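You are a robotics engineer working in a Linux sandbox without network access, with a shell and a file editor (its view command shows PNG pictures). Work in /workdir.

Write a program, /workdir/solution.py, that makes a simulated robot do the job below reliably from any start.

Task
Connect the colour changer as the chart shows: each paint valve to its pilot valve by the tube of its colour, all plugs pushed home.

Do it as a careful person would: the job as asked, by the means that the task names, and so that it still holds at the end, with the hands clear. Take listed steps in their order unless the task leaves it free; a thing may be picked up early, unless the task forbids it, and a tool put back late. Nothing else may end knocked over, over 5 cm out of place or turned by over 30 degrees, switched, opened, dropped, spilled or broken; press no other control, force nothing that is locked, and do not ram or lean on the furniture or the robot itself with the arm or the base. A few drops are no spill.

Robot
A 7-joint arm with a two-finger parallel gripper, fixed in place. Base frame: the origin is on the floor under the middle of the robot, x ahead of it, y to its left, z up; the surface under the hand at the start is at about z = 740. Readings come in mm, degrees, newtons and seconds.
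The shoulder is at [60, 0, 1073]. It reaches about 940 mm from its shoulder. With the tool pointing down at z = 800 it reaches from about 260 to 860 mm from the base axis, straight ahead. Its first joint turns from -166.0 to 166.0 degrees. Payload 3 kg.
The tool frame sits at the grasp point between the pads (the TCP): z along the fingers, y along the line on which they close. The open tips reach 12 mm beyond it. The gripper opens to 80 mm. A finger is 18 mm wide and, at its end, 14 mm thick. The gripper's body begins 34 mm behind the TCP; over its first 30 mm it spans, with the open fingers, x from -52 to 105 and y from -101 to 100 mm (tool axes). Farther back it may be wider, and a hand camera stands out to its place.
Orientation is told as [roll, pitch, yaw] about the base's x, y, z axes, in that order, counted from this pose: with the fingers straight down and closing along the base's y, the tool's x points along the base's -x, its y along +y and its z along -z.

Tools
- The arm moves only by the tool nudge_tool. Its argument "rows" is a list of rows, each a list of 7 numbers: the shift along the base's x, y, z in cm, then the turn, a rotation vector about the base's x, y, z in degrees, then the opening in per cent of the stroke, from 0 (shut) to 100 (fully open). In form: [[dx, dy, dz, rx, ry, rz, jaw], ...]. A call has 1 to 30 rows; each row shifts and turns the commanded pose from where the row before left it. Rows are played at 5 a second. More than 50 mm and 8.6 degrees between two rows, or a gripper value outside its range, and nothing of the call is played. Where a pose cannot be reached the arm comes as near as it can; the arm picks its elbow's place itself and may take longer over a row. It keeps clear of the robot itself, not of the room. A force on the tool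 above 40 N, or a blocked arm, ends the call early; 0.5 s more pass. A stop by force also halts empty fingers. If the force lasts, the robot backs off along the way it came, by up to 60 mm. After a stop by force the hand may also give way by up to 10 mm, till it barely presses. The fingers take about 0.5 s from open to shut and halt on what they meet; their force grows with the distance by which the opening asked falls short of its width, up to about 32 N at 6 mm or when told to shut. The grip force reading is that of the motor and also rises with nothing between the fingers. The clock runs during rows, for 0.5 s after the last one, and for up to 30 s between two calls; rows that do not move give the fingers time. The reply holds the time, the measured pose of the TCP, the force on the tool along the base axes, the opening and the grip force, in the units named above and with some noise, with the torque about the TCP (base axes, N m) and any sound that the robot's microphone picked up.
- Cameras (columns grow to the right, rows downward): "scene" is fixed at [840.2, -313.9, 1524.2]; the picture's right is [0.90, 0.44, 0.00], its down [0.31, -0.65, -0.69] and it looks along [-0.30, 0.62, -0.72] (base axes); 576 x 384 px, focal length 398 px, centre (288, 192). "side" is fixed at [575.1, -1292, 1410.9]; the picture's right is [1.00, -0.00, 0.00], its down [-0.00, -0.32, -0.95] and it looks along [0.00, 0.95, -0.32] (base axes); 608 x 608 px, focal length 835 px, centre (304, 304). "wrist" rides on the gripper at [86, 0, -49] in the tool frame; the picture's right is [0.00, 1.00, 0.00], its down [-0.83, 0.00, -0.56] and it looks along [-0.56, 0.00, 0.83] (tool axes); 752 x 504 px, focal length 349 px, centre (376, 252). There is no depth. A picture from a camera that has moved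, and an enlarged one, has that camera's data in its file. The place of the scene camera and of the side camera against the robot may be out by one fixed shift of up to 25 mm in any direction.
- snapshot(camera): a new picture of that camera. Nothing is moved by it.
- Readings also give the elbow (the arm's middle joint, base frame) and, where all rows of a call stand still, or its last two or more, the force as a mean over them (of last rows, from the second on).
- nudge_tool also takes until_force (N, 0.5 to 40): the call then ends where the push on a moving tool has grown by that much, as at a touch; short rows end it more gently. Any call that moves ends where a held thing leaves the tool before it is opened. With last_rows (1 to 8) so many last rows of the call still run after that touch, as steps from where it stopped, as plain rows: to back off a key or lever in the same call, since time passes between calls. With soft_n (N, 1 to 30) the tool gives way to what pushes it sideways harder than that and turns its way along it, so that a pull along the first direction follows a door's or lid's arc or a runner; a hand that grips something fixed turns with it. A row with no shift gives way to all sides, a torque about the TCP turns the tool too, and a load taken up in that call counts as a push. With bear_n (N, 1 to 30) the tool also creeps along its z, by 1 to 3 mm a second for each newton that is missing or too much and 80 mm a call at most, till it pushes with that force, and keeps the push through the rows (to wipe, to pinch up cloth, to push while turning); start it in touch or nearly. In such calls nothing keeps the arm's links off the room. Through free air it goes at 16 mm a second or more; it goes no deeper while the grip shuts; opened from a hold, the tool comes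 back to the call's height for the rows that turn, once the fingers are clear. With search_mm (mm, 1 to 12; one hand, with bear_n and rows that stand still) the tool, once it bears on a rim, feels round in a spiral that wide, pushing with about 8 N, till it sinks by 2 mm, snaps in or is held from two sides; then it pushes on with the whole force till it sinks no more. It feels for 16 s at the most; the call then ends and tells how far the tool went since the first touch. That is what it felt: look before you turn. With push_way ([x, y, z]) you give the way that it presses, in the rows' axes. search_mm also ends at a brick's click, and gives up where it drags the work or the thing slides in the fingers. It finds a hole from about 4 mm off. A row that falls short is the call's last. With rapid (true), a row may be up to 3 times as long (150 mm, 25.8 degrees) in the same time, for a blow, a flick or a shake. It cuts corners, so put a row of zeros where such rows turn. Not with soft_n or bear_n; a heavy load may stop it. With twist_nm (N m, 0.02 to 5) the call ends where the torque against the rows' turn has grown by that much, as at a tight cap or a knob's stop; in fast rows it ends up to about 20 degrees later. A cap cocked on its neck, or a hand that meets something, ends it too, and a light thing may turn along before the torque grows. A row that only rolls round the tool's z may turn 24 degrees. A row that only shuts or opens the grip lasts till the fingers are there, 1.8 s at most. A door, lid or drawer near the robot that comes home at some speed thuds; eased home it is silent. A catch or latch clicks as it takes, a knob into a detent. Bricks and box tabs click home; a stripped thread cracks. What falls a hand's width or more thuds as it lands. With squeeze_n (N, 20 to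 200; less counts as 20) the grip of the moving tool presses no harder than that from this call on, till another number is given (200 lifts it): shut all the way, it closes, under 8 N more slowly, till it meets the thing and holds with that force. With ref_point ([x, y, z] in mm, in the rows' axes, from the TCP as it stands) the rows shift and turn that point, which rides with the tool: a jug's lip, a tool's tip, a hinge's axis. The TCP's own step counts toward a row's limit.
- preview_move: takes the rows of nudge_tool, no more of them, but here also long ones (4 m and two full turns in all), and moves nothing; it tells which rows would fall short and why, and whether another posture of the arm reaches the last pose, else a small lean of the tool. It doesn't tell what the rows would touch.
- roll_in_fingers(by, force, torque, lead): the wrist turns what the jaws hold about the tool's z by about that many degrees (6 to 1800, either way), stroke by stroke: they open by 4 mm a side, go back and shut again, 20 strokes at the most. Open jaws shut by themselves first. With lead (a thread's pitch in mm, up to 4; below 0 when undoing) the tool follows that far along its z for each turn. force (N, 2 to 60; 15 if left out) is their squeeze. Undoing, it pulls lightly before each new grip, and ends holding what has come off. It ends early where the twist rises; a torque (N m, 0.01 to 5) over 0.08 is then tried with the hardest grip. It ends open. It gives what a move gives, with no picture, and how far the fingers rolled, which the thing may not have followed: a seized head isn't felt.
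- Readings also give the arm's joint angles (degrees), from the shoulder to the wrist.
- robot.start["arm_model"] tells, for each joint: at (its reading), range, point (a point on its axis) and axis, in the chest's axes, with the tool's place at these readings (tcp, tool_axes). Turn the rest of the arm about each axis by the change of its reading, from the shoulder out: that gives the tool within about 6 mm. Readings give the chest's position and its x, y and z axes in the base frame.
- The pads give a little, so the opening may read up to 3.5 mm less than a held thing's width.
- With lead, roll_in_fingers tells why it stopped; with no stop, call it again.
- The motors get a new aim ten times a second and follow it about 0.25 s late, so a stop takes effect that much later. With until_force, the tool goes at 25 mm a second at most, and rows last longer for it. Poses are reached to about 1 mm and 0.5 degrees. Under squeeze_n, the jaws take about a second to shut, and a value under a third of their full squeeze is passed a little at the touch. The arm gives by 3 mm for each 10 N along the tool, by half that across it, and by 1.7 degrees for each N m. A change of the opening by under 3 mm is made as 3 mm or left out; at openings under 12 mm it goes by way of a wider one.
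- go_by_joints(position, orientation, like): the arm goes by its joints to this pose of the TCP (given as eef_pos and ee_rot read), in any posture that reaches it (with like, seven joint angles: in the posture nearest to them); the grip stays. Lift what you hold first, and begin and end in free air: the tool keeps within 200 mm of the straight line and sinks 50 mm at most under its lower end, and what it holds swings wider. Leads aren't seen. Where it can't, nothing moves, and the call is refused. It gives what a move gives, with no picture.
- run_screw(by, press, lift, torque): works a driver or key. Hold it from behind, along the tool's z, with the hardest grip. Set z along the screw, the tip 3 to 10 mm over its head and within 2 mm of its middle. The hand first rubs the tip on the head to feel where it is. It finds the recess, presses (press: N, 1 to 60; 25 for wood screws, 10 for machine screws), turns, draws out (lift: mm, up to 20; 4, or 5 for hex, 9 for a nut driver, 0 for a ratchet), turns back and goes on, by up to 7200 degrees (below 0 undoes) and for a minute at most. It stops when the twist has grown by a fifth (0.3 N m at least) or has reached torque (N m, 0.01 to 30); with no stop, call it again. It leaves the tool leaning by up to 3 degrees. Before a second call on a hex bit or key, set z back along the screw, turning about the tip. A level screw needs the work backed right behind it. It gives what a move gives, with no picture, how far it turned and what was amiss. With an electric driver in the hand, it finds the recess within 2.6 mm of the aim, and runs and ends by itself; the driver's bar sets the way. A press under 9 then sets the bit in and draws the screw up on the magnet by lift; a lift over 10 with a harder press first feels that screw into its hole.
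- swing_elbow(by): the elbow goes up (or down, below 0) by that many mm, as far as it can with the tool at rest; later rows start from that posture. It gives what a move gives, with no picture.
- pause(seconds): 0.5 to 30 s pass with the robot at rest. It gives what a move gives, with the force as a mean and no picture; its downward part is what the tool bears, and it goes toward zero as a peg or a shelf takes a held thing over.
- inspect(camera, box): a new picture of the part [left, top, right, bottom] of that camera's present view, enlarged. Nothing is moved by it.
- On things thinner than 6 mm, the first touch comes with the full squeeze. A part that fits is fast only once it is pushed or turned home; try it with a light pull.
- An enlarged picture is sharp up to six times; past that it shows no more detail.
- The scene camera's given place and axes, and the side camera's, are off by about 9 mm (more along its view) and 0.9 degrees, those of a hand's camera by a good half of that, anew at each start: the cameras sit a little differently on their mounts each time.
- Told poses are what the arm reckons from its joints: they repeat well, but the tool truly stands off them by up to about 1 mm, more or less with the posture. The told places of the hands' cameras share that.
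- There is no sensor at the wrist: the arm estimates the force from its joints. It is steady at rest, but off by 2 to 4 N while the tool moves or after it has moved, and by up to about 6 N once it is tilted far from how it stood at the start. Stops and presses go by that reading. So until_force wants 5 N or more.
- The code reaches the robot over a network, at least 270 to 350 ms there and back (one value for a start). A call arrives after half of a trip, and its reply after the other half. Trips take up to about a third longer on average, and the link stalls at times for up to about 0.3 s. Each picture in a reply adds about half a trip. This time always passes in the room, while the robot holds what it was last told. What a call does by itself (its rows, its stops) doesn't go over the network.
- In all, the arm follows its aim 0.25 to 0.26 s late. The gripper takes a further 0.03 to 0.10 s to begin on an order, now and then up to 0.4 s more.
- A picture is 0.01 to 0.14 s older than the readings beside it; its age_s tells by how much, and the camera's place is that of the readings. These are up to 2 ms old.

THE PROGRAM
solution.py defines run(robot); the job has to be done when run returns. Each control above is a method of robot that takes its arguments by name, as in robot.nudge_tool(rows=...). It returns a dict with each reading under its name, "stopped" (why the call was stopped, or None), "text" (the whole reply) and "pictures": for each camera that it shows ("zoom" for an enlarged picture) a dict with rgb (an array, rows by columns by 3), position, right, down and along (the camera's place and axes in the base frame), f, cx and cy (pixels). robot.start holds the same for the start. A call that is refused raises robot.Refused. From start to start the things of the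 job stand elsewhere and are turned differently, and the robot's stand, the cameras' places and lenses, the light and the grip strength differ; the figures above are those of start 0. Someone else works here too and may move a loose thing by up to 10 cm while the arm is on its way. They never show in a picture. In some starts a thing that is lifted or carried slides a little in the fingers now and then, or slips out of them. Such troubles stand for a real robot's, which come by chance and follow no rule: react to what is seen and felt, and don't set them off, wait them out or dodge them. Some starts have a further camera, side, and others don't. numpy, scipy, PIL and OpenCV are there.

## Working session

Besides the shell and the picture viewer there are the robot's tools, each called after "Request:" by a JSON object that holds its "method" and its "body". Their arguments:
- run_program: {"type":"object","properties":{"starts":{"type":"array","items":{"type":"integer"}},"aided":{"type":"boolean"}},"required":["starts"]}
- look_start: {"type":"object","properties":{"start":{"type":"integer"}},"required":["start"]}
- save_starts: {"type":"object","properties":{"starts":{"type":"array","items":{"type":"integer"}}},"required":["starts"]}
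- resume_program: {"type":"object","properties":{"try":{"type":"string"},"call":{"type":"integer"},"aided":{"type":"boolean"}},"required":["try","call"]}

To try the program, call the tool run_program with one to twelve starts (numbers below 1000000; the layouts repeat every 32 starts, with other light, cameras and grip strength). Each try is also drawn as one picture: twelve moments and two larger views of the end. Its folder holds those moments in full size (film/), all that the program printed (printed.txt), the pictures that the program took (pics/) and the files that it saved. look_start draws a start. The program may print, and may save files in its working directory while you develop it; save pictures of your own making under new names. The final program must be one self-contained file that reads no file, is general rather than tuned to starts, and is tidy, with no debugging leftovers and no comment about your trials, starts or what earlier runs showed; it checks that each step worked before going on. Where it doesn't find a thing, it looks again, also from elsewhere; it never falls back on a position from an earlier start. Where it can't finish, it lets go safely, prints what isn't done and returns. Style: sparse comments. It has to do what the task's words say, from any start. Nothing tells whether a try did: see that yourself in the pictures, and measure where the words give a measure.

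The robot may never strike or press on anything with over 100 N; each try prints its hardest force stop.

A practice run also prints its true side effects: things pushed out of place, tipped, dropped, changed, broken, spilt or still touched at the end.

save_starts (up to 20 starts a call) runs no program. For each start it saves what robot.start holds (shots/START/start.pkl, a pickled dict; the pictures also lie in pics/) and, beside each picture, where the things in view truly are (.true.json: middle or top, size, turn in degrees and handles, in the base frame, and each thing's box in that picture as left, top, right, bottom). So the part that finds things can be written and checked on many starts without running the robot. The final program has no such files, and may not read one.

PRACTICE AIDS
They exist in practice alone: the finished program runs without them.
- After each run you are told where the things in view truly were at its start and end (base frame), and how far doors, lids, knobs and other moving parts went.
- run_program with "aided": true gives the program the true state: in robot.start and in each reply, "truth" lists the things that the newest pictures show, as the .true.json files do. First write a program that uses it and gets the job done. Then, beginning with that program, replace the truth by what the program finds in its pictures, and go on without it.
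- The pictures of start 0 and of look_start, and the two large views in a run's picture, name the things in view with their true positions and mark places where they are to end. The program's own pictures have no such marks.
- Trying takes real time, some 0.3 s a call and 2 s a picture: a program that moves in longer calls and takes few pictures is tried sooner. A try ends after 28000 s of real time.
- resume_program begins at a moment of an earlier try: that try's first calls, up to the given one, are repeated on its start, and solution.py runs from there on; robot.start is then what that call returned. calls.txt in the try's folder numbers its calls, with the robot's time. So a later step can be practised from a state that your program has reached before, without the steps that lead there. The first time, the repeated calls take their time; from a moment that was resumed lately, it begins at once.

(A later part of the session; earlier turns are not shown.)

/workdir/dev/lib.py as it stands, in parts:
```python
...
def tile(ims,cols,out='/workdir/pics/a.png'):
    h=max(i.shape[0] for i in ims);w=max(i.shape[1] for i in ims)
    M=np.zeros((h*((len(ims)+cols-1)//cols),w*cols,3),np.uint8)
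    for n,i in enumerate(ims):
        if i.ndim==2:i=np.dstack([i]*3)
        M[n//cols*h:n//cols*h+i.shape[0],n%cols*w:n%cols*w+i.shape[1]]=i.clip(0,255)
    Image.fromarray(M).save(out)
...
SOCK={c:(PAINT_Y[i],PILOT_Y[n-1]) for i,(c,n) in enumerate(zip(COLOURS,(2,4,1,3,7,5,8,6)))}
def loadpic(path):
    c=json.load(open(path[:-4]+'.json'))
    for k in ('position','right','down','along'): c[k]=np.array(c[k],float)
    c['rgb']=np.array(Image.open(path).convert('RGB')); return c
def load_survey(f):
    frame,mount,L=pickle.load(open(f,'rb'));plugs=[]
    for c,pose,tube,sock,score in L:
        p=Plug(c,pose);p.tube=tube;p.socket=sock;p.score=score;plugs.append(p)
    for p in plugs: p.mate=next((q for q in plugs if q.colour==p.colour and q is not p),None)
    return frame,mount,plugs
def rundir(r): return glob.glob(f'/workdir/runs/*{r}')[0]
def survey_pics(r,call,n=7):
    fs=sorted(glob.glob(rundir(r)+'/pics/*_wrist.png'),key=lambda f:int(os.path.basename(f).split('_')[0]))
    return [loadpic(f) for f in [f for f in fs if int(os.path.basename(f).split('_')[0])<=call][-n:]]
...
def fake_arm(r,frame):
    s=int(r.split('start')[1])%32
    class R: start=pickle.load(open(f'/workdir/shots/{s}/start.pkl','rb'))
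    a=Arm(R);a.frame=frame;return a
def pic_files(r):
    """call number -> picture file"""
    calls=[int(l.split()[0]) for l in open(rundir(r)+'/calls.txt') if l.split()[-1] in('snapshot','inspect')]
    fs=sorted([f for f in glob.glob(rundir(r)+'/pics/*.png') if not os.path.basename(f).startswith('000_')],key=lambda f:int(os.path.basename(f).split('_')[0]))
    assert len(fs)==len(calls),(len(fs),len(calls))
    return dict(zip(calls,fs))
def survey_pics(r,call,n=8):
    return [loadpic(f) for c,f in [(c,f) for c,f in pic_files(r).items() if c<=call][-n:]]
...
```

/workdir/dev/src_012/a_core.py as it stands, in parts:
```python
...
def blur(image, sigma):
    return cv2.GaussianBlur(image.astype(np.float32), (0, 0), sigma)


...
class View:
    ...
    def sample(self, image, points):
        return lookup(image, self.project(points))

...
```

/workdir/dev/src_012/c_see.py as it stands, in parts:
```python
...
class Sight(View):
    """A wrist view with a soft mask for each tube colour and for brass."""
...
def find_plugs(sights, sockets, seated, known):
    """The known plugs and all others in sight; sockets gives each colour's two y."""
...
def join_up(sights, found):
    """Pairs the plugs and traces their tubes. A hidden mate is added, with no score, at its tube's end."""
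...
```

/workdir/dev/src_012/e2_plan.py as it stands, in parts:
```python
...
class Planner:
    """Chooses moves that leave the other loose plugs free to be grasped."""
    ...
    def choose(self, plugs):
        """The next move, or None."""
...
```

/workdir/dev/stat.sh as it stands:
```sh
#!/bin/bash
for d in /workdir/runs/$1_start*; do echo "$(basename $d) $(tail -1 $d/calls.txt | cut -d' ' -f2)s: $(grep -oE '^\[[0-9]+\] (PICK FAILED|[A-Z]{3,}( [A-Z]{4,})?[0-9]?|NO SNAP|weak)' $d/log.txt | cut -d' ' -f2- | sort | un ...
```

Request:
{"method": "run_program", "body": {"starts": [1032,2057,3082,4107,5133,6158,7183,8208,9233,10259,11284,12309]}}

```text
start 1032: the program ran to its end; ended at 94 s after 57 calls; force stops 0; side effects: none; picture: runs/012_start1032/film.png
truly, at the start (base frame, mm): red tube middle [280.0, 606.0, 743.0]; red plug middle [302.0, 717.0, 746.0], turned -24.0 degrees; red plug middle [346.0, 698.0, 746.0], turned -24.0 degrees; orange tube middle [266.0, 448.0, 743.0]; orange plug middle [330.0, 541.0, 746.0], turned -47.0 degrees; orange plug middle [363.0, 507.0, 746.0], turned -47.0 degrees; yellow tube middle [348.0, 318.0, 743.0]; yellow plug middle [402.0, 417.0, 746.0], turned -40.0 degrees; yellow plug middle [438.0, 386.0, 746.0], turned -40.0 degrees; green tube middle [390.0, 250.0, 743.0]; green plug middle [465.0, 335.0, 746.0], turned -54.0 degrees; green plug middle [493.0, 296.0, 746.0], turned -54.0 degrees; blue tube middle [480.0, 245.0, 743.0]; blue plug middle [555.0, 333.0, 746.0], turned -58.0 degrees; blue plug middle [580.0, 292.0, 746.0], turned -58.0 degrees; purple tube middle [598.0, 126.0, 744.0]
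truly, at the end (base frame, mm): red tube middle [280.0, 606.0, 743.0]; red plug middle [302.0, 717.0, 746.0], turned -24.0 degrees; red plug middle [346.0, 698.0, 746.0], turned -24.0 degrees; orange tube middle [266.0, 448.0, 743.0]; orange plug middle [330.0, 541.0, 746.0], turned -47.0 degrees; orange plug middle [363.0, 507.0, 746.0], turned -47.0 degrees; yellow tube middle [348.0, 318.0, 743.0]; yellow plug middle [402.0, 417.0, 746.0], turned -40.0 degrees; yellow plug middle [438.0, 386.0, 746.0], turned -40.0 degrees; green tube middle [390.0, 250.0, 743.0]; green plug middle [465.0, 335.0, 746.0], turned -54.0 degrees; green plug middle [493.0, 296.0, 746.0], turned -54.0 degrees; blue tube middle [480.0, 245.0, 743.0]; blue plug middle [555.0, 333.0, 746.0], turned -58.0 degrees; blue plug middle [580.0, 292.0, 746.0], turned -58.0 degrees; purple tube middle [598.0, 126.0, 744.0]
Not done: red, orange, yellow, green, blue, purple, white, brown (the chart could not be read).

start 2057: the program ran to its end; ended at 1881 s after 984 calls; force stops 1, the hardest at 40 N; side effects: none; picture: runs/012_start2057/film.png
truly, at the start (base frame, mm): red tube middle [173.0, 610.0, 743.0]; red plug middle [267.0, 671.0, 746.0], turned -69.0 degrees; red plug middle [284.0, 626.0, 746.0], turned -69.0 degrees; orange tube middle [287.0, 431.0, 743.0]; orange plug middle [297.0, 543.0, 746.0], turned -18.0 degrees; orange plug middle [343.0, 529.0, 746.0], turned -18.0 degrees; yellow tube middle [342.0, 303.0, 743.0]; yellow plug middle [398.0, 401.0, 746.0], turned -42.0 degrees; yellow plug middle [434.0, 369.0, 746.0], turned -42.0 degrees; green tube middle [456.0, 358.0, 744.0]; green plug middle [492.0, 464.0, 746.0], turned -31.0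 degrees; green plug middle [534.0, 439.0, 746.0], turned -31.0 degrees; blue tube middle [524.0, 252.0, 743.0]; blue plug middle [530.0, 367.0, 746.0], turned -15.0 degrees; blue plug middle [575.0, 351.0, 746.0], turned -15.0 degrees; purple tube middle [585.0, 147.0, 745.0]
truly, at the end (base frame, mm): red tube middle [381.0, 501.0, 762.0]; red plug middle [408.0, 623.0, 780.0], turned -45.0 degrees; red plug middle [502.0, 529.0, 779.0], turned -45.0 degrees; orange tube middle [415.0, 465.0, 760.0]; orange plug middle [456.0, 575.0, 780.0], turned -45.0 degrees; orange plug middle [526.0, 505.0, 779.0], turned -45.0 degrees; yellow tube middle [403.0, 499.0, 764.0]; yellow plug middle [384.0, 647.0, 780.0], turned -45.0 degrees; yellow plug middle [550.0, 481.0, 780.0], turned -45.0 degrees; green tube middle [434.0, 460.0, 759.0]; green plug middle [432.0, 599.0, 780.0], turned -45.0 degrees; green plug middle [574.0, 457.0, 780.0], turned -44.0 degrees; blue tube middle [617.0, 285.0, 763.0]; blue plug middle [598.0, 433.0, 779.0], turned -45.0 degrees; blue plug middle [765.0, 267.0, 780.0], turned -45.0 degrees; purple tube middle [598.0, 284.0, 759.0]
All eight tubes are connected as the chart shows.

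start 3082: the program ran to its end; ended at 1780 s after 931 calls; force stops 0; side effects: none; picture: runs/012_start3082/film.png
truly, at the start (base frame, mm): red tube middle [182.0, 603.0, 743.0]; red plug middle [262.0, 683.0, 746.0], turned -57.0 degrees; red plug middle [288.0, 643.0, 746.0], turned -57.0 degrees; orange tube middle [228.0, 513.0, 743.0]; orange plug middle [327.0, 568.0, 746.0], turned -73.0 degrees; orange plug middle [341.0, 522.0, 746.0], turned -73.0 degrees; yellow tube middle [269.0, 302.0, 743.0]; yellow plug middle [320.0, 403.0, 746.0], turned -39.0 degrees; yellow plug middle [358.0, 372.0, 746.0], turned -39.0 degrees; green tube middle [384.0, 289.0, 743.0]; green plug middle [439.0, 393.0, 746.0], turned -35.0 degrees; green plug middle [467.0, 357.0, 746.0], turned -39.0 degrees; blue tube middle [412.0, 202.0, 743.0]; blue plug middle [483.0, 288.0, 746.0], turned -49.0 degrees; blue plug middle [509.0, 258.0, 746.0], turned -50.0 degrees; purple tube middle [491.0, 139.0, 743.0]
truly, at the end (base frame, mm): red tube middle [345.0, 466.0, 760.0]; red plug middle [373.0, 588.0, 779.0], turned -46.0 degrees; red plug middle [467.0, 494.0, 779.0], turned -45.0 degrees; orange tube middle [380.0, 428.0, 761.0]; orange plug middle [421.0, 540.0, 779.0], turned -45.0 degrees; orange plug middle [491.0, 470.0, 779.0], turned -45.0 degrees; yellow tube middle [366.0, 465.0, 762.0]; yellow plug middle [349.0, 612.0, 780.0], turned -45.0 degrees; yellow plug middle [515.0, 446.0, 780.0], turned -45.0 degrees; green tube middle [400.0, 423.0, 760.0]; green plug middle [397.0, 564.0, 780.0], turned -45.0 degrees; green plug middle [539.0, 422.0, 779.0], turned -46.0 degrees; blue tube middle [581.0, 249.0, 767.0]; blue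 plug middle [563.0, 398.0, 779.0], turned -45.0 degrees; blue plug middle [729.0, 231.0, 780.0], turned -45.0 degrees; purple tube middle [560.0, 252.0, 759.0]
All eight tubes are connected as the chart shows.

start 4107: the program ran to its end; ended at 2473 s after 1238 calls; force stops 2, the hardest at 52 N; side effects: none; picture: runs/012_start4107/film.png
truly, at the start (base frame, mm): red tube middle [299.0, 518.0, 744.0]; red plug middle [316.0, 636.0, 746.0], turned -19.0 degrees; red plug middle [357.0, 608.0, 746.0], turned -17.0 degrees; orange tube middle [342.0, 468.0, 744.0]; orange plug middle [381.0, 571.0, 746.0], turned -34.0 degrees; orange plug middle [422.0, 551.0, 746.0], turned -34.0 degrees; yellow tube middle [408.0, 437.0, 744.0]; yellow plug middle [472.0, 532.0, 746.0], turned -46.0 degrees; yellow plug middle [503.0, 494.0, 747.0], turned -48.0 degrees; green tube middle [438.0, 415.0, 743.0]; green plug middle [546.0, 457.0, 746.0], turned -82.0 degrees; green plug middle [548.0, 409.0, 746.0], turned -75.0 degrees; blue tube middle [579.0, 280.0, 746.0]; blue plug middle [630.0, 382.0, 746.0], turned -35.0 degrees; blue plug middle [663.0, 352.0, 746.0], turned -41.0 degrees; purple tube middle [605.0, 210.0, 744.0]
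truly, at the end (base frame, mm): red tube middle [452.0, 501.0, 761.0]; red plug middle [479.0, 623.0, 780.0], turned -45.0 degrees; red plug middle [573.0, 529.0, 779.0], turned -45.0 degrees; orange tube middle [480.0, 472.0, 761.0]; orange plug middle [527.0, 575.0, 780.0], turned -45.0 degrees; orange plug middle [597.0, 505.0, 780.0], turned -45.0 degrees; yellow tube middle [473.0, 500.0, 763.0]; yellow plug middle [621.0, 481.0, 780.0], turned 134.0 degrees; yellow plug middle [455.0, 648.0, 780.0], turned 135.0 degrees; green tube middle [506.0, 459.0, 759.0]; green plug middle [503.0, 599.0, 780.0], turned -45.0 degrees; green plug middle [645.0, 457.0, 779.0], turned -45.0 degrees; blue tube middle [686.0, 287.0, 761.0]; blue plug middle [669.0, 433.0, 780.0], turned -45.0 degrees; blue plug middle [835.0, 267.0, 780.0], turned -45.0 degrees; purple tube middle [682.0, 290.0, 770.0]
All eight tubes are connected as the chart shows.

start 5133: the simulator could not run this start; take another

start 6158: the simulator could not run this start; take another

start 7183: the program ran to its end; ended at 1704 s after 889 calls; force stops 0; side effects: none; picture: runs/012_start7183/film.png
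truly, at the start (base frame, mm): red tube middle [76.0, 541.0, 743.0]; red plug middle [157.0, 620.0, 747.0], turned -57.0 degrees; red plug middle [182.0, 580.0, 746.0], turned -58.0 degrees; orange tube middle [179.0, 621.0, 743.0]; orange plug middle [279.0, 674.0, 746.0], turned -74.0 degrees; orange plug middle [292.0, 628.0, 746.0], turned -74.0 degrees; yellow tube middle [308.0, 490.0, 743.0]; yellow plug middle [354.0, 593.0, 746.0], turned -36.0 degrees; yellow plug middle [393.0, 565.0, 746.0], turned -36.0 degrees; green tube middle [375.0, 389.0, 744.0]; green plug middle [417.0, 494.0, 746.0], turned -33.0 degrees; green plug middle [456.0, 468.0, 746.0], turned -34.0 degrees; blue tube middle [381.0, 339.0, 744.0]; blue plug middle [472.0, 405.0, 747.0], turned -66.0 degrees; blue plug middle [492.0, 361.0, 746.0], turned -66.0 degrees; purple tube middle [552.0, 283.0, 743.0]
truly, at the end (base frame, mm): red tube middle [345.0, 536.0, 762.0]; red plug middle [373.0, 659.0, 780.0], turned -45.0 degrees; red plug middle [467.0, 564.0, 779.0], turned -45.0 degrees; orange tube middle [379.0, 500.0, 760.0]; orange plug middle [421.0, 610.0, 779.0], turned -45.0 degrees; orange plug middle [491.0, 540.0, 779.0], turned -45.0 degrees; yellow tube middle [368.0, 535.0, 757.0]; yellow plug middle [349.0, 683.0, 779.0], turned -45.0 degrees; yellow plug middle [515.0, 517.0, 779.0], turned -45.0 degrees; green tube middle [401.0, 492.0, 760.0]; green plug middle [397.0, 635.0, 780.0], turned -45.0 degrees; green plug middle [539.0, 492.0, 780.0], turned -45.0 degrees; blue tube middle [582.0, 320.0, 765.0]; blue plug middle [563.0, 468.0, 780.0], turned -45.0 degrees; blue plug middle [729.0, 302.0, 780.0], turned -44.0 degrees; purple tube middle [562.0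, 321.0, 759.0]
All eight tubes are connected as the chart shows.

start 8208: the simulator could not run this start; take another

start 9233: the program ran to its end; ended at 1730 s after 907 calls; force stops 1, the hardest at 40 N; side effects: none; picture: runs/012_start9233/film.png
truly, at the start (base frame, mm): red tube middle [78.0, 426.0, 743.0]; red plug middle [183.0, 468.0, 746.0], turned -81.0 degrees; red plug middle [191.0, 421.0, 746.0], turned -81.0 degrees; orange tube middle [222.0, 395.0, 743.0]; orange plug middle [284.0, 491.0, 746.0], turned -47.0 degrees; orange plug middle [317.0, 455.0, 746.0], turned -47.0 degrees; yellow tube middle [265.0, 244.0, 743.0]; yellow plug middle [323.0, 341.0, 746.0], turned -43.0 degrees; yellow plug middle [358.0, 308.0, 746.0], turned -43.0 degrees; green tube middle [387.0, 287.0, 743.0]; green plug middle [416.0, 399.0, 746.0], turned -32.0 degrees; green plug middle [456.0, 373.0, 746.0], turned -32.0 degrees; blue tube middle [475.0, 191.0, 743.0]; blue plug middle [523.0, 294.0, 746.0], turned -37.0 degrees; blue plug middle [562.0, 265.0, 746.0], turned -37.0 degrees; purple tube middle [543.0, 93.0, 743.0]
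truly, at the end (base frame, mm): red tube middle [344.0, 396.0, 762.0]; red plug middle [373.0, 517.0, 780.0], turned -45.0 degrees; red plug middle [467.0, 423.0, 780.0], turned -45.0 degrees; orange tube middle [383.0, 355.0, 761.0]; orange plug middle [421.0, 469.0, 780.0], turned -45.0 degrees; orange plug middle [491.0, 399.0, 780.0], turned -45.0 degrees; yellow tube middle [367.0, 394.0, 761.0]; yellow plug middle [349.0, 541.0, 780.0], turned -46.0 degrees; yellow plug middle [515.0, 375.0, 780.0], turned -46.0 degrees; green tube middle [402.0, 350.0, 760.0]; green plug middle [397.0, 493.0, 780.0], turned -45.0 degrees; green plug middle [539.0, 351.0, 780.0], turned -45.0 degrees; blue tube middle [581.0, 179.0, 764.0]; blue plug middle [563.0, 327.0, 780.0], turned -45.0 degrees; blue plug middle [729.0, 161.0, 780.0], turned -45.0 degrees; purple tube middle [558.0, 183.0, 759.0]
All eight tubes are connected as the chart shows.

start 10259: the simulator could not run this start; take another

start 11284: the program ran to its end; ended at 2607 s after 1320 calls; force stops 1, the hardest at 40 N; side effects: none; picture: runs/012_start11284/film.png
truly, at the start (base frame, mm): red tube middle [262.0, 554.0, 743.0]; red plug middle [338.0, 637.0, 746.0], turned -55.0 degrees; red plug middle [366.0, 598.0, 746.0], turned -55.0 degrees; orange tube middle [330.0, 288.0, 743.0]; orange plug middle [392.0, 382.0, 746.0], turned -45.0 degrees; orange plug middle [417.0, 358.0, 746.0], turned -40.0 degrees; yellow tube middle [384.0, 445.0, 743.0]; yellow plug middle [426.0, 551.0, 746.0], turned -34.0 degrees; yellow plug middle [466.0, 524.0, 746.0], turned -34.0 degrees; green tube middle [419.0, 286.0, 743.0]; green plug middle [493.0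, 372.0, 746.0], turned -57.0 degrees; green plug middle [522.0, 334.0, 746.0], turned -52.0 degrees; blue tube middle [498.0, 217.0, 743.0]; blue plug middle [567.0, 307.0, 746.0], turned -50.0 degrees; blue plug middle [598.0, 270.0, 746.0], turned -50.0 degrees; purple tube middle [545.0, 132.0, 743.0]
truly, at the end (base frame, mm): red tube middle [416.0, 465.0, 762.0]; red plug middle [443.0, 588.0, 780.0], turned -46.0 degrees; red plug middle [537.0, 494.0, 779.0], turned -45.0 degrees; orange tube middle [451.0, 429.0, 759.0]; orange plug middle [491.0, 540.0, 779.0], turned -45.0 degrees; orange plug middle [561.0, 470.0, 779.0], turned -45.0 degrees; yellow tube middle [437.0, 466.0, 760.0]; yellow plug middle [419.0, 612.0, 780.0], turned -45.0 degrees; yellow plug middle [585.0, 446.0, 780.0], turned -45.0 degrees; green tube middle [469.0, 423.0, 763.0]; green plug middle [467.0, 564.0, 779.0], turned -45.0 degrees; green plug middle [610.0, 422.0, 780.0], turned -45.0 degrees; blue tube middle [650.0, 251.0, 766.0]; blue plug middle [634.0, 398.0, 780.0], turned -45.0 degrees; blue plug middle [800.0, 232.0, 780.0], turned -45.0 degrees; purple tube middle [630.0, 253.0, 760.0]
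All eight tubes are connected as the chart shows.

start 12309: the program ran to its end; ended at 2173 s after 1158 calls; force stops 0; side effects: none; picture: runs/012_start12309/film.png
truly, at the start (base frame, mm): red tube middle [197.0, 554.0, 743.0]; red plug middle [226.0, 664.0, 746.0], turned -27.0 degrees; red plug middle [269.0, 642.0, 746.0], turned -27.0 degrees; orange tube middle [309.0, 506.0, 743.0]; orange plug middle [344.0, 614.0, 746.0], turned -30.0 degrees; orange plug middle [385.0, 590.0, 746.0], turned -30.0 degrees; yellow tube middle [337.0, 363.0, 743.0]; yellow plug middle [375.0, 470.0, 746.0], turned -32.0 degrees; yellow plug middle [416.0, 444.0, 746.0], turned -32.0 degrees; green tube middle [464.0, 349.0, 745.0]; green plug middle [501.0, 460.0, 746.0], turned -26.0 degrees; green plug middle [529.0, 434.0, 746.0], turned -27.0 degrees; blue tube middle [502.0, 293.0, 744.0]; blue plug middle [549.0, 391.0, 747.0], turned -39.0 degrees; blue plug middle [589.0, 371.0, 746.0], turned -38.0 degrees; purple tube middle [533.0, 172.0, 743.0]
truly, at the end (base frame, mm): red tube middle [381.0, 500.0, 761.0]; red plug middle [408.0, 623.0, 780.0], turned -45.0 degrees; red plug middle [502.0, 529.0, 779.0], turned -45.0 degrees; orange tube middle [415.0, 465.0, 759.0]; orange plug middle [456.0, 575.0, 780.0], turned -45.0 degrees; orange plug middle [526.0, 505.0, 780.0], turned -45.0 degrees; yellow tube middle [402.0, 499.0, 764.0]; yellow plug middle [384.0, 647.0, 779.0], turned -45.0 degrees; yellow plug middle [550.0, 481.0, 780.0], turned -45.0 degrees; green tube middle [434.0, 460.0, 758.0]; green plug middle [432.0, 599.0, 779.0], turned -46.0 degrees; green plug middle [574.0, 457.0, 779.0], turned -45.0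 degrees; blue tube middle [620.0, 284.0, 763.0]; blue plug middle [599.0, 433.0, 780.0], turned -45.0 degrees; blue plug middle [765.0, 267.0, 780.0], turned -45.0 degrees; purple tube middle [601.0, 282.0, 762.0]
All eight tubes are connected as the chart shows.
```

```bash
cd /workdir; ls runs | tail -13 | tr '\n' ' '; dev/stat.sh 012; cat runs/012_start1032/log.txt | cut -c1-220; cat src/d_chart.py; df -h /workdir | tail -1
```

```text
011_start63 012_start10259 012_start1032 012_start11284 012_start12309 012_start2057 012_start3082 012_start4107 012_start5133 012_start6158 012_start7183 012_start8208 012_start9233 012_start10259 s:  DRAG=1 UNWIND=3
012_start1032 93.5s:  UNWIND=3
012_start11284 2606.7s:  DRAG=19 PICK=16 PICK FAILED=12 ROCK=1 UNWIND=14
012_start12309 2172.3s:  DRAG=10 PICK=16 SURVEY2=2 UNWIND=5
012_start2057 1881.1s:  DRAG=6 PICK=16 UNWIND=2
012_start3082 1779.7s:  DRAG=4 PICK=16 UNWIND=10
012_start4107 2472.5s:  DRAG=15 NO SNAP=1 PICK=16 ROCK=1 SNAG=2 UNWIND=5
012_start5133 s:  DRAG=1 PICK=1 UNWIND=2
012_start6158 s:  DRAG=1 UNWIND=2
012_start7183 1703.5s:  DRAG=3 PICK=16 UNWIND=4
012_start8208 s:  DRAG=1
012_start9233 1729.4s:  DRAG=3 PICK=16 UNWIND=11
[2] cal 15 [597.7 385.3 741.8  45.5] [ 0.  -0.8  0.8  0.  -0.3 -0.3] 0.04
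[4] cal 10 [595.7 381.1 740.5  45.1] [ 0.1 -4.4 -1.3  0.1 -0.5  0. ] 0.07
[6] cal 9 [594.8 382.1 740.7  45.1] [ 1.4 -4.1 -1.4  0.2 -0.5  0. ] 0.07
[8] UNWIND [116.4  24.  -53.2 138.4  12.8  14.4  40.7] [101.5 -29.3 -36.7 144.1 -41.7  54.2  74.9] [-208.4  208.   339. ]
[12] cal 5 [594.2 382.5 740.5  45. ] [ 2.4 -4.4 -1.4  0.1 -0.6  0.1] 0.08
[14] cal 9 [594.2 382.4 740.4  45. ] [ 2.4 -4.3 -1.4  0.2 -0.6  0.1] 0.1
[17] cal 8 [594.2 382.  740.2  45. ] [ 2.1 -4.4 -1.5  0.2 -0.6  0.1] 0.13
[19] cal 11 [594.1 381.9 740.1  45. ] [ 2.1 -4.6 -1.6  0.2 -0.6  0.1] 0.14
[33] UNWIND [112.3 -15.8 -74.4 134.3 -30.5  17.2  15.1] [ 78.6 -38.8 -45.6 156.7 -52.3  24.   29.7] [-200.2   61.1  340.9]
[48] UNWIND [102.7  -1.1 -67.2 126.8  15.3  19.7 -23. ] [ 63.8 -34.1 -34.8 159.1 -30.7  17.3   9.4] [-204.6   29.8  340.2]
def glyph(ink):
    """The largest blob of an ink picture, centred and scaled to one height."""
    count, labels, stats, _ = cv2.connectedComponentsWithStats((ink > 0.5).astype(np.uint8))
    if count < 2:
        return np.zeros(32 * 32)
    index = 1 + stats[1:, 4].argmax()
    left, top, width, height, _ = stats[index]
    ink = ink * cv2.dilate((labels == index).astype(np.uint8), np.ones((5, 5)))
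    span = np.linspace(-0.6, 0.6, 32)
    places = np.meshgrid(left - 0.5 + (0.5 + span) * width, top - 0.5 + (0.5 + span) * height)
    shape = blur(lookup(ink, np.stack(places, -1)), 1.3).ravel()
    return unit(shape - shape.mean())


def pilot_digits(views):
    """The digit on each pilot valve's label, from the view that faces it best."""
    digits = []
    for y in PILOT_Y:
        points = grid(0, y - np.arange(-9, 9, 0.25), LABEL_Z - np.arange(-7, 7, 0.25)).swapaxes(0, 1)
        usable = [view for view in views if view.clear(view.project(points)).all()]
        if not usable:
            return None
        view = max(usable, key=lambda v: -v.pos[0] / np.linalg.norm(v.pos - points[0, 0]) ** 2)
        light = view.sample(view.light, points)
        digits.append(glyph(ramp(light, *np.percentile(light, [70, 5]))))
    return np.array(digits)


def read_chart(sight, digits):
    """For each colour the index of its pilot valve, or None where the chart is not clear."""
    y, up = np.meshgrid(np.arange(320, -320, -0.5), np.arange(340, 10, -0.5))
    points = np.stack([98 + up * np.sin(np.pi / 6), y, up * np.cos(np.pi / 6)], -1)
    light = sight.sample(sight.light, points)
    shade = light / np.maximum(blur(cv2.dilate(blur(light, 4), np.ones((91, 91))), 15), 1)
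    plain = sight.sample(np.hypot(sight.a, sight.b), points) < 22
    dark = ndimage.binary_fill_holes((shade < 0.6) & plain).astype(np.uint8)
    dark = cv2.morphologyEx(dark, cv2.MORPH_OPEN, np.ones((35, 35)))
    count, labels, stats, centres = cv2.connectedComponentsWithStats(dark)
    boxes, shapes = [], []
    for index in range(1, count):
        width, height, area = stats[index, 2:]
        if 58 < width < 110 and 58 < height < 115 and area > 0.85 * width * height and centres[index, 1] < 595:
            inner = cv2.erode((labels == index).astype(np.uint8), np.ones((9, 9)))
            ink = ramp(shade, 0.45, 0.9) * inner
            if 0.1 < ink.sum() / area < 0.45:
                boxes.append(centres[index])
                shapes.append(glyph(ink))
    if len(boxes) != len(COLOURS):
        return None
    boxes = np.array(boxes)
    columns = boxes[boxes[:, 0].argsort()].reshape(2, -1, 2).mean(1)
    discs = boxes[:, None] - 0.67 * (columns[1] - columns[0]) + grid([-9, 0, 9], [-9, 0, 9], 0).reshape(-1, 3)[:, :2]
    discs = lookup(points, discs)
    value, a, b = (sight.sample(plane, discs).mean(1) for plane in (sight.light, sight.a, sight.b))
    hue, chroma = np.degrees(np.arctan2(b, a)), np.hypot(a, b)
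    unlike = [abs(wrap(hue - centre)) / 30 + ramp(chroma, 40, 15) for centre in HUES.values()]
    unlike += [4 * chroma / (value + 1), unlike[1] + chroma / 150]
    rows = linear_sum_assignment(np.array(unlike))[1]
    likeness = np.array(shapes) @ digits.T
    pilots = linear_sum_assignment(-likeness)[1]
    LOG("chart", pilots[rows] + 1, likeness[np.arange(8), pilots] * 100, np.array(unlike)[np.arange(8), rows])  # DEV
    every = np.arange(len(COLOURS))
    if likeness[every, pilots].min() < 0.6 or np.array(unlike)[every, rows].max() > 1.2:
        return None
    return dict(zip(COLOURS, pilots[rows]))


/dev/vda        252G  5.1G   77G   7% /tail: cannot open '/workdir/runs/012_start10259/calls.txt' for reading: No such file or directory
tail: cannot open '/workdir/runs/012_start5133/calls.txt' for reading: No such file or directory
tail: cannot open '/workdir/runs/012_start6158/calls.txt' for reading: No such file or directory
tail: cannot open '/workdir/runs/012_start8208/calls.txt' for reading: No such file or directory
```

```bash
cd /workdir; for s in 5133 6158 8208 10259; do ls -la --time-style=full-iso runs/012_start$s/trace.txt | cut -c30-; ls runs/012_start$s | tr '\n' ' '; tail -1 runs/012_start$s/trace.txt | cut -c1-200; tail -1 runs/012_start$s/log.txt | cut -c1-150; done; cd dev; cat > t18.py <<'EOF'
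from lib import *
r='012_start1032';P=pic_files(r);frame=np.array([594.1,381.9,740.1,45.0]);mount=np.array([2.1,-4.6,-1.6,.2,-.6,.1])
fs=[f for c,f in P.items() if c>19];ims=[]
for f in fs[2::3][:2]:
    sight=Sight(loadpic(f),frame,mount)
    y, up = np.meshgrid(np.arange(320, -320, -0.5), np.arange(340, 10, -0.5))
    points = np.stack([98 + up * np.sin(np.pi / 6), y, up * np.cos(np.pi / 6)], -1)
    light = sight.sample(sight.light, points)
    shade = light / np.maximum(blur(cv2.dilate(blur(light, 4), np.ones((91, 91))), 15), 1)
    plain = sight.sample(np.hypot(sight.a, sight.b), points) < 22
    dark = ndimage.binary_fill_holes((shade < 0.6) & plain).astype(np.uint8)
    d2 = cv2.morphologyEx(dark, cv2.MORPH_OPEN, np.ones((35, 35)))
    print(cv2.connectedComponentsWithStats(d2)[2])
    ims+=[sight.sample(sight.rgb,points)[::2,::2],np.dstack([((shade < 0.6) & plain)*255,dark*255,d2*255])[::2,::2]]
tile(ims,2)
EOF
python3 t18.py
```

```text
 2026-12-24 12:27:59.668115667 +0000 runs/012_start5133/trace.txt
0045_survey.pkl 0073_survey.pkl log.txt pics printed.txt solution.py trace.txt 86 153.6 [-23.2 285.3  47.6] [ -0.2 -24.9   0. ] F [-9.  -1.4  2.9] w 11.7 [ 59.  36.   3. 116. -71.   9.  85.] []
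[86] entry [ 7.3 -0.6 -0.3] [-9.  -1.4  2.9] False
 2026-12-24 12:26:56.428113356 +0000 runs/012_start6158/trace.txt
0042_survey.pkl log.txt pics printed.txt solution.py trace.txt 69 116.2 [-131.9 -244.7  198.9] [ 0.1 12.4 -0.1] F [ 0.4 -0.1 -0.9] w 80.1 [ 18.  23.  -2. 106.  -6.  62. -26.] []
[64] UNWIND [ 79.7  17.1 -45.7 121.4  11.6  59.5 -18. ] [ 84.9 -14.4 -46.1 126.3 -11.4  76.6  -0.2] [-204.   -20.5  339.1]
 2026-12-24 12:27:00.996113523 +0000 runs/012_start8208/trace.txt
0039_survey.pkl log.txt pics printed.txt solution.py trace.txt 60 103.3 [-131.2  -32.7  198.5] [ 0.1 12.2 -0.3] F [-0.8 -1.  -0.4] w 80.0 [ 54.  23. -25. 108.   7.  63. -18.] []
[47] shifted [-231.9  411.3   29.5] [-0.  -1.7 -0.1] 2.2
 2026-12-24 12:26:55.540113323 +0000 runs/012_start10259/trace.txt
0066_survey.pkl log.txt pics printed.txt solution.py trace.txt 84 147.6 [-61.   72.6 205.9] [-0.3 28.1 -0.3] F [-0.1  2.1 -0.7] w 79.5 [39. 32. -1. 88. -3. 87. -6.] []
[73] shifted [-131.2  279.8   29.5] [-0.8 -0.3 -0.2] 11.7
[[     0      0   1280    660 654952]
 [     0      0    351     29   9970]
 [   412      0     35     18    630]
 [   895     11    385    118  23108]
 [   590     14     87     52   4491]
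 [     0     77    167    175  22753]
 [  1001    142    279    108  18598]
 [   464    190     77     77   5793]
 [   869    197     82     79   6365]
 [   997    281    283    120  26991]
 [     0    282    160    120  16740]
 [   461    292     77     77   5845]
 [   866    301     82     80   6435]
 [   458    395     77     77   5804]
 [   862    407     83     79   6407]
 [   454    498     78     78   5973]
 [   595    510     63     65   3739]
 [   813    513    154    105  11861]
 [   136    606     70     54   3554]
 [  1208    609     37     39   1437]
 [    37    610     37     38   1403]
 [  1098    615     47     45   1951]]
[[     0      0   1280    660 644801]
 [     0      0    717    242  48743]
 [   935      3    345    118  22936]
 [   736     27     99     40   3719]
 [  1003    119    277    122  19282]
 [   463    190     77     77   5811]
 [   871    198     82     78   6301]
 [     0    273    157    123  12377]
 [   999    273    281    123  24367]
 [     0    275     26     38    980]
 [  1239    274     41     37   1481]
 [   460    292     78     78   5912]
 [   867    302     82     80   6446]
 [   457    395     78     77   5854]
 [   864    407     82     79   6390]
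 [   453    497     78     79   6000]
 [   594    510     64     65   3790]
 [   849    513    140    103  10958]
 [   158    588     81     72   4577]
 [     0    609     34     51   1655]
 [  1117    610     54     50   2420]]
```

View /workdir/pics/a.png

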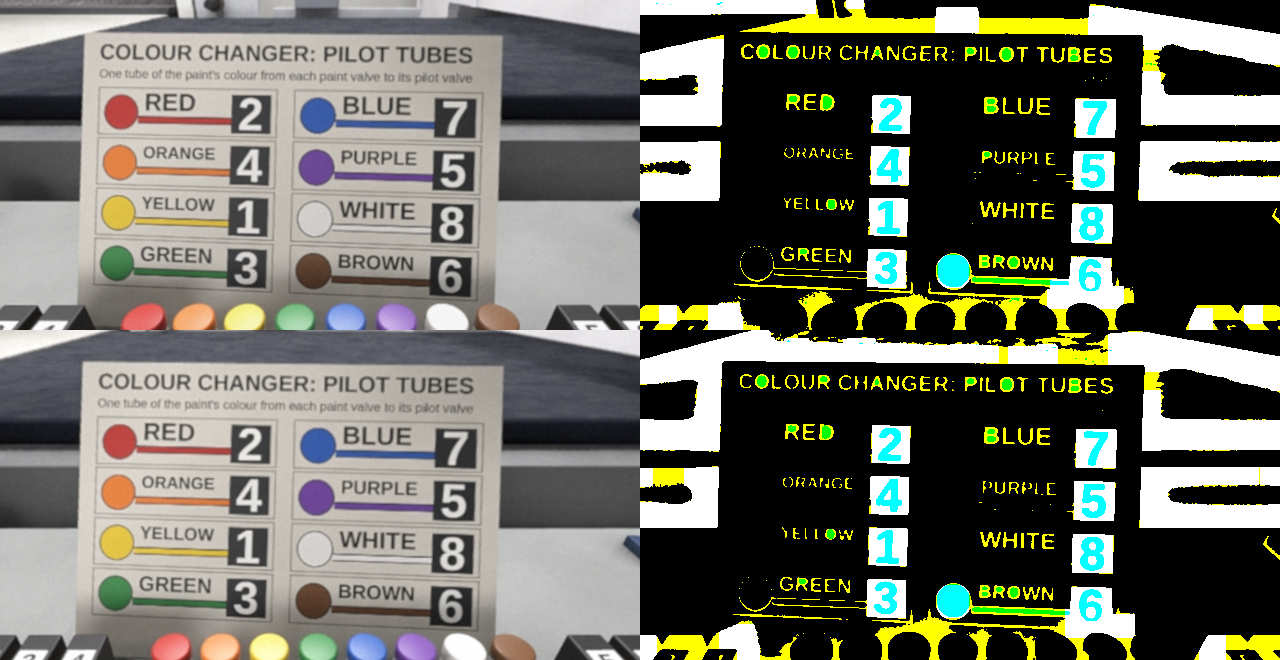

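```bash
cd /workdir/dev; free -m; cat /sys/fs/cgroup/memory.max /sys/fs/cgroup/memory.peak /sys/fs/cgroup/memory.events 2>/dev/null; cat ../runs/012_start5133/printed.txt; cat > t19.py <<'EOF'
import lib,resource
from lib import *
lib.LOG=lambda *a:0
def mem(s): print(s,resource.getrusage(0).ru_maxrss//1024,'MB',round(time.process_time(),1),'s')
r='011_start39';frame,mount,_=load_survey(rundir(r)+'/0066_survey.pkl');mem('start')
S=[Sight(p,frame,mount) for p in survey_pics(r,66,8)];mem('sights')
found=find_plugs(S,SOCK,set(),[]);mem('found');plugs=join_up(S,found);mem('joined')
P=Planner(fake_arm(r,frame),SOCK);m=P.choose(plugs);mem('plan')
M=[Sight(p,frame,mount) for p in survey_pics(r,86,10)];mem('more')
found=find_plugs(M,SOCK,set(),found);plugs=join_up(S+M,found);mem('joined');m=P.choose(plugs);mem('plan')
for p in found: print(p.colour,p.pose,round(p.score,2),len(p.tube),end='; ')
EOF
python3 t19.py
```

```text
               total        used        free      shared  buff/cache   available
Mem:            3984         377        3413          13         426        3606
Swap:              0           0           0
start 95 MB 0.6 s
sights 365 MB 1.3 s
found 419 MB 4.3 s
joined 419 MB 5.9 s
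plan 419 MB 20.2 s
more 687 MB 21.2 s
joined 746 MB 23.9 s
plan 746 MB 37.7 s
green [-150.6   68.4    5.7   11.2    0.6] 0.94 73; green [-141.3   21.2    5.6   11.2    0.6] 0.94 73; blue [-94.7 -47.8   6.    3.1   0.1] 0.93 73; white [ -81.9 -179.9    6.2    7.9    0.9] 0.93 73; orange [-214.6  247.     5.6   12.4    0.5] 0.92 29; blue [-92.1 -95.7   6.1   2.9   0.5] 0.92 73; yellow [-123.   186.9    6.1  -34.9   -0.6] 0.9 73; white [ -88.3 -132.3    6.1    7.7    0.6] 0.89 73; red [ -4.  417.4   6.5  10.   -0.8] 0.88 73; yellow [-95.6 226.3   6.3 -34.9  -1. ] 0.87 73; orange [-204.1  200.8    6.    13.7   -0.4] 0.86 32; purple [-170.6 -146.5    5.8  -15.7    1.2] 0.84 73; purple [-158.1 -100.3    5.8  -15.     0.2] 0.83 73; brown [  21.2 -358.7    6.8   15.     1.5] 0.73 73; brown [  37.6 -405.4    4.4   12.1   -5.2] 0.7 73; red [  4.4 369.9   6.1   9.1  -0.8] 0.86 73; 
```

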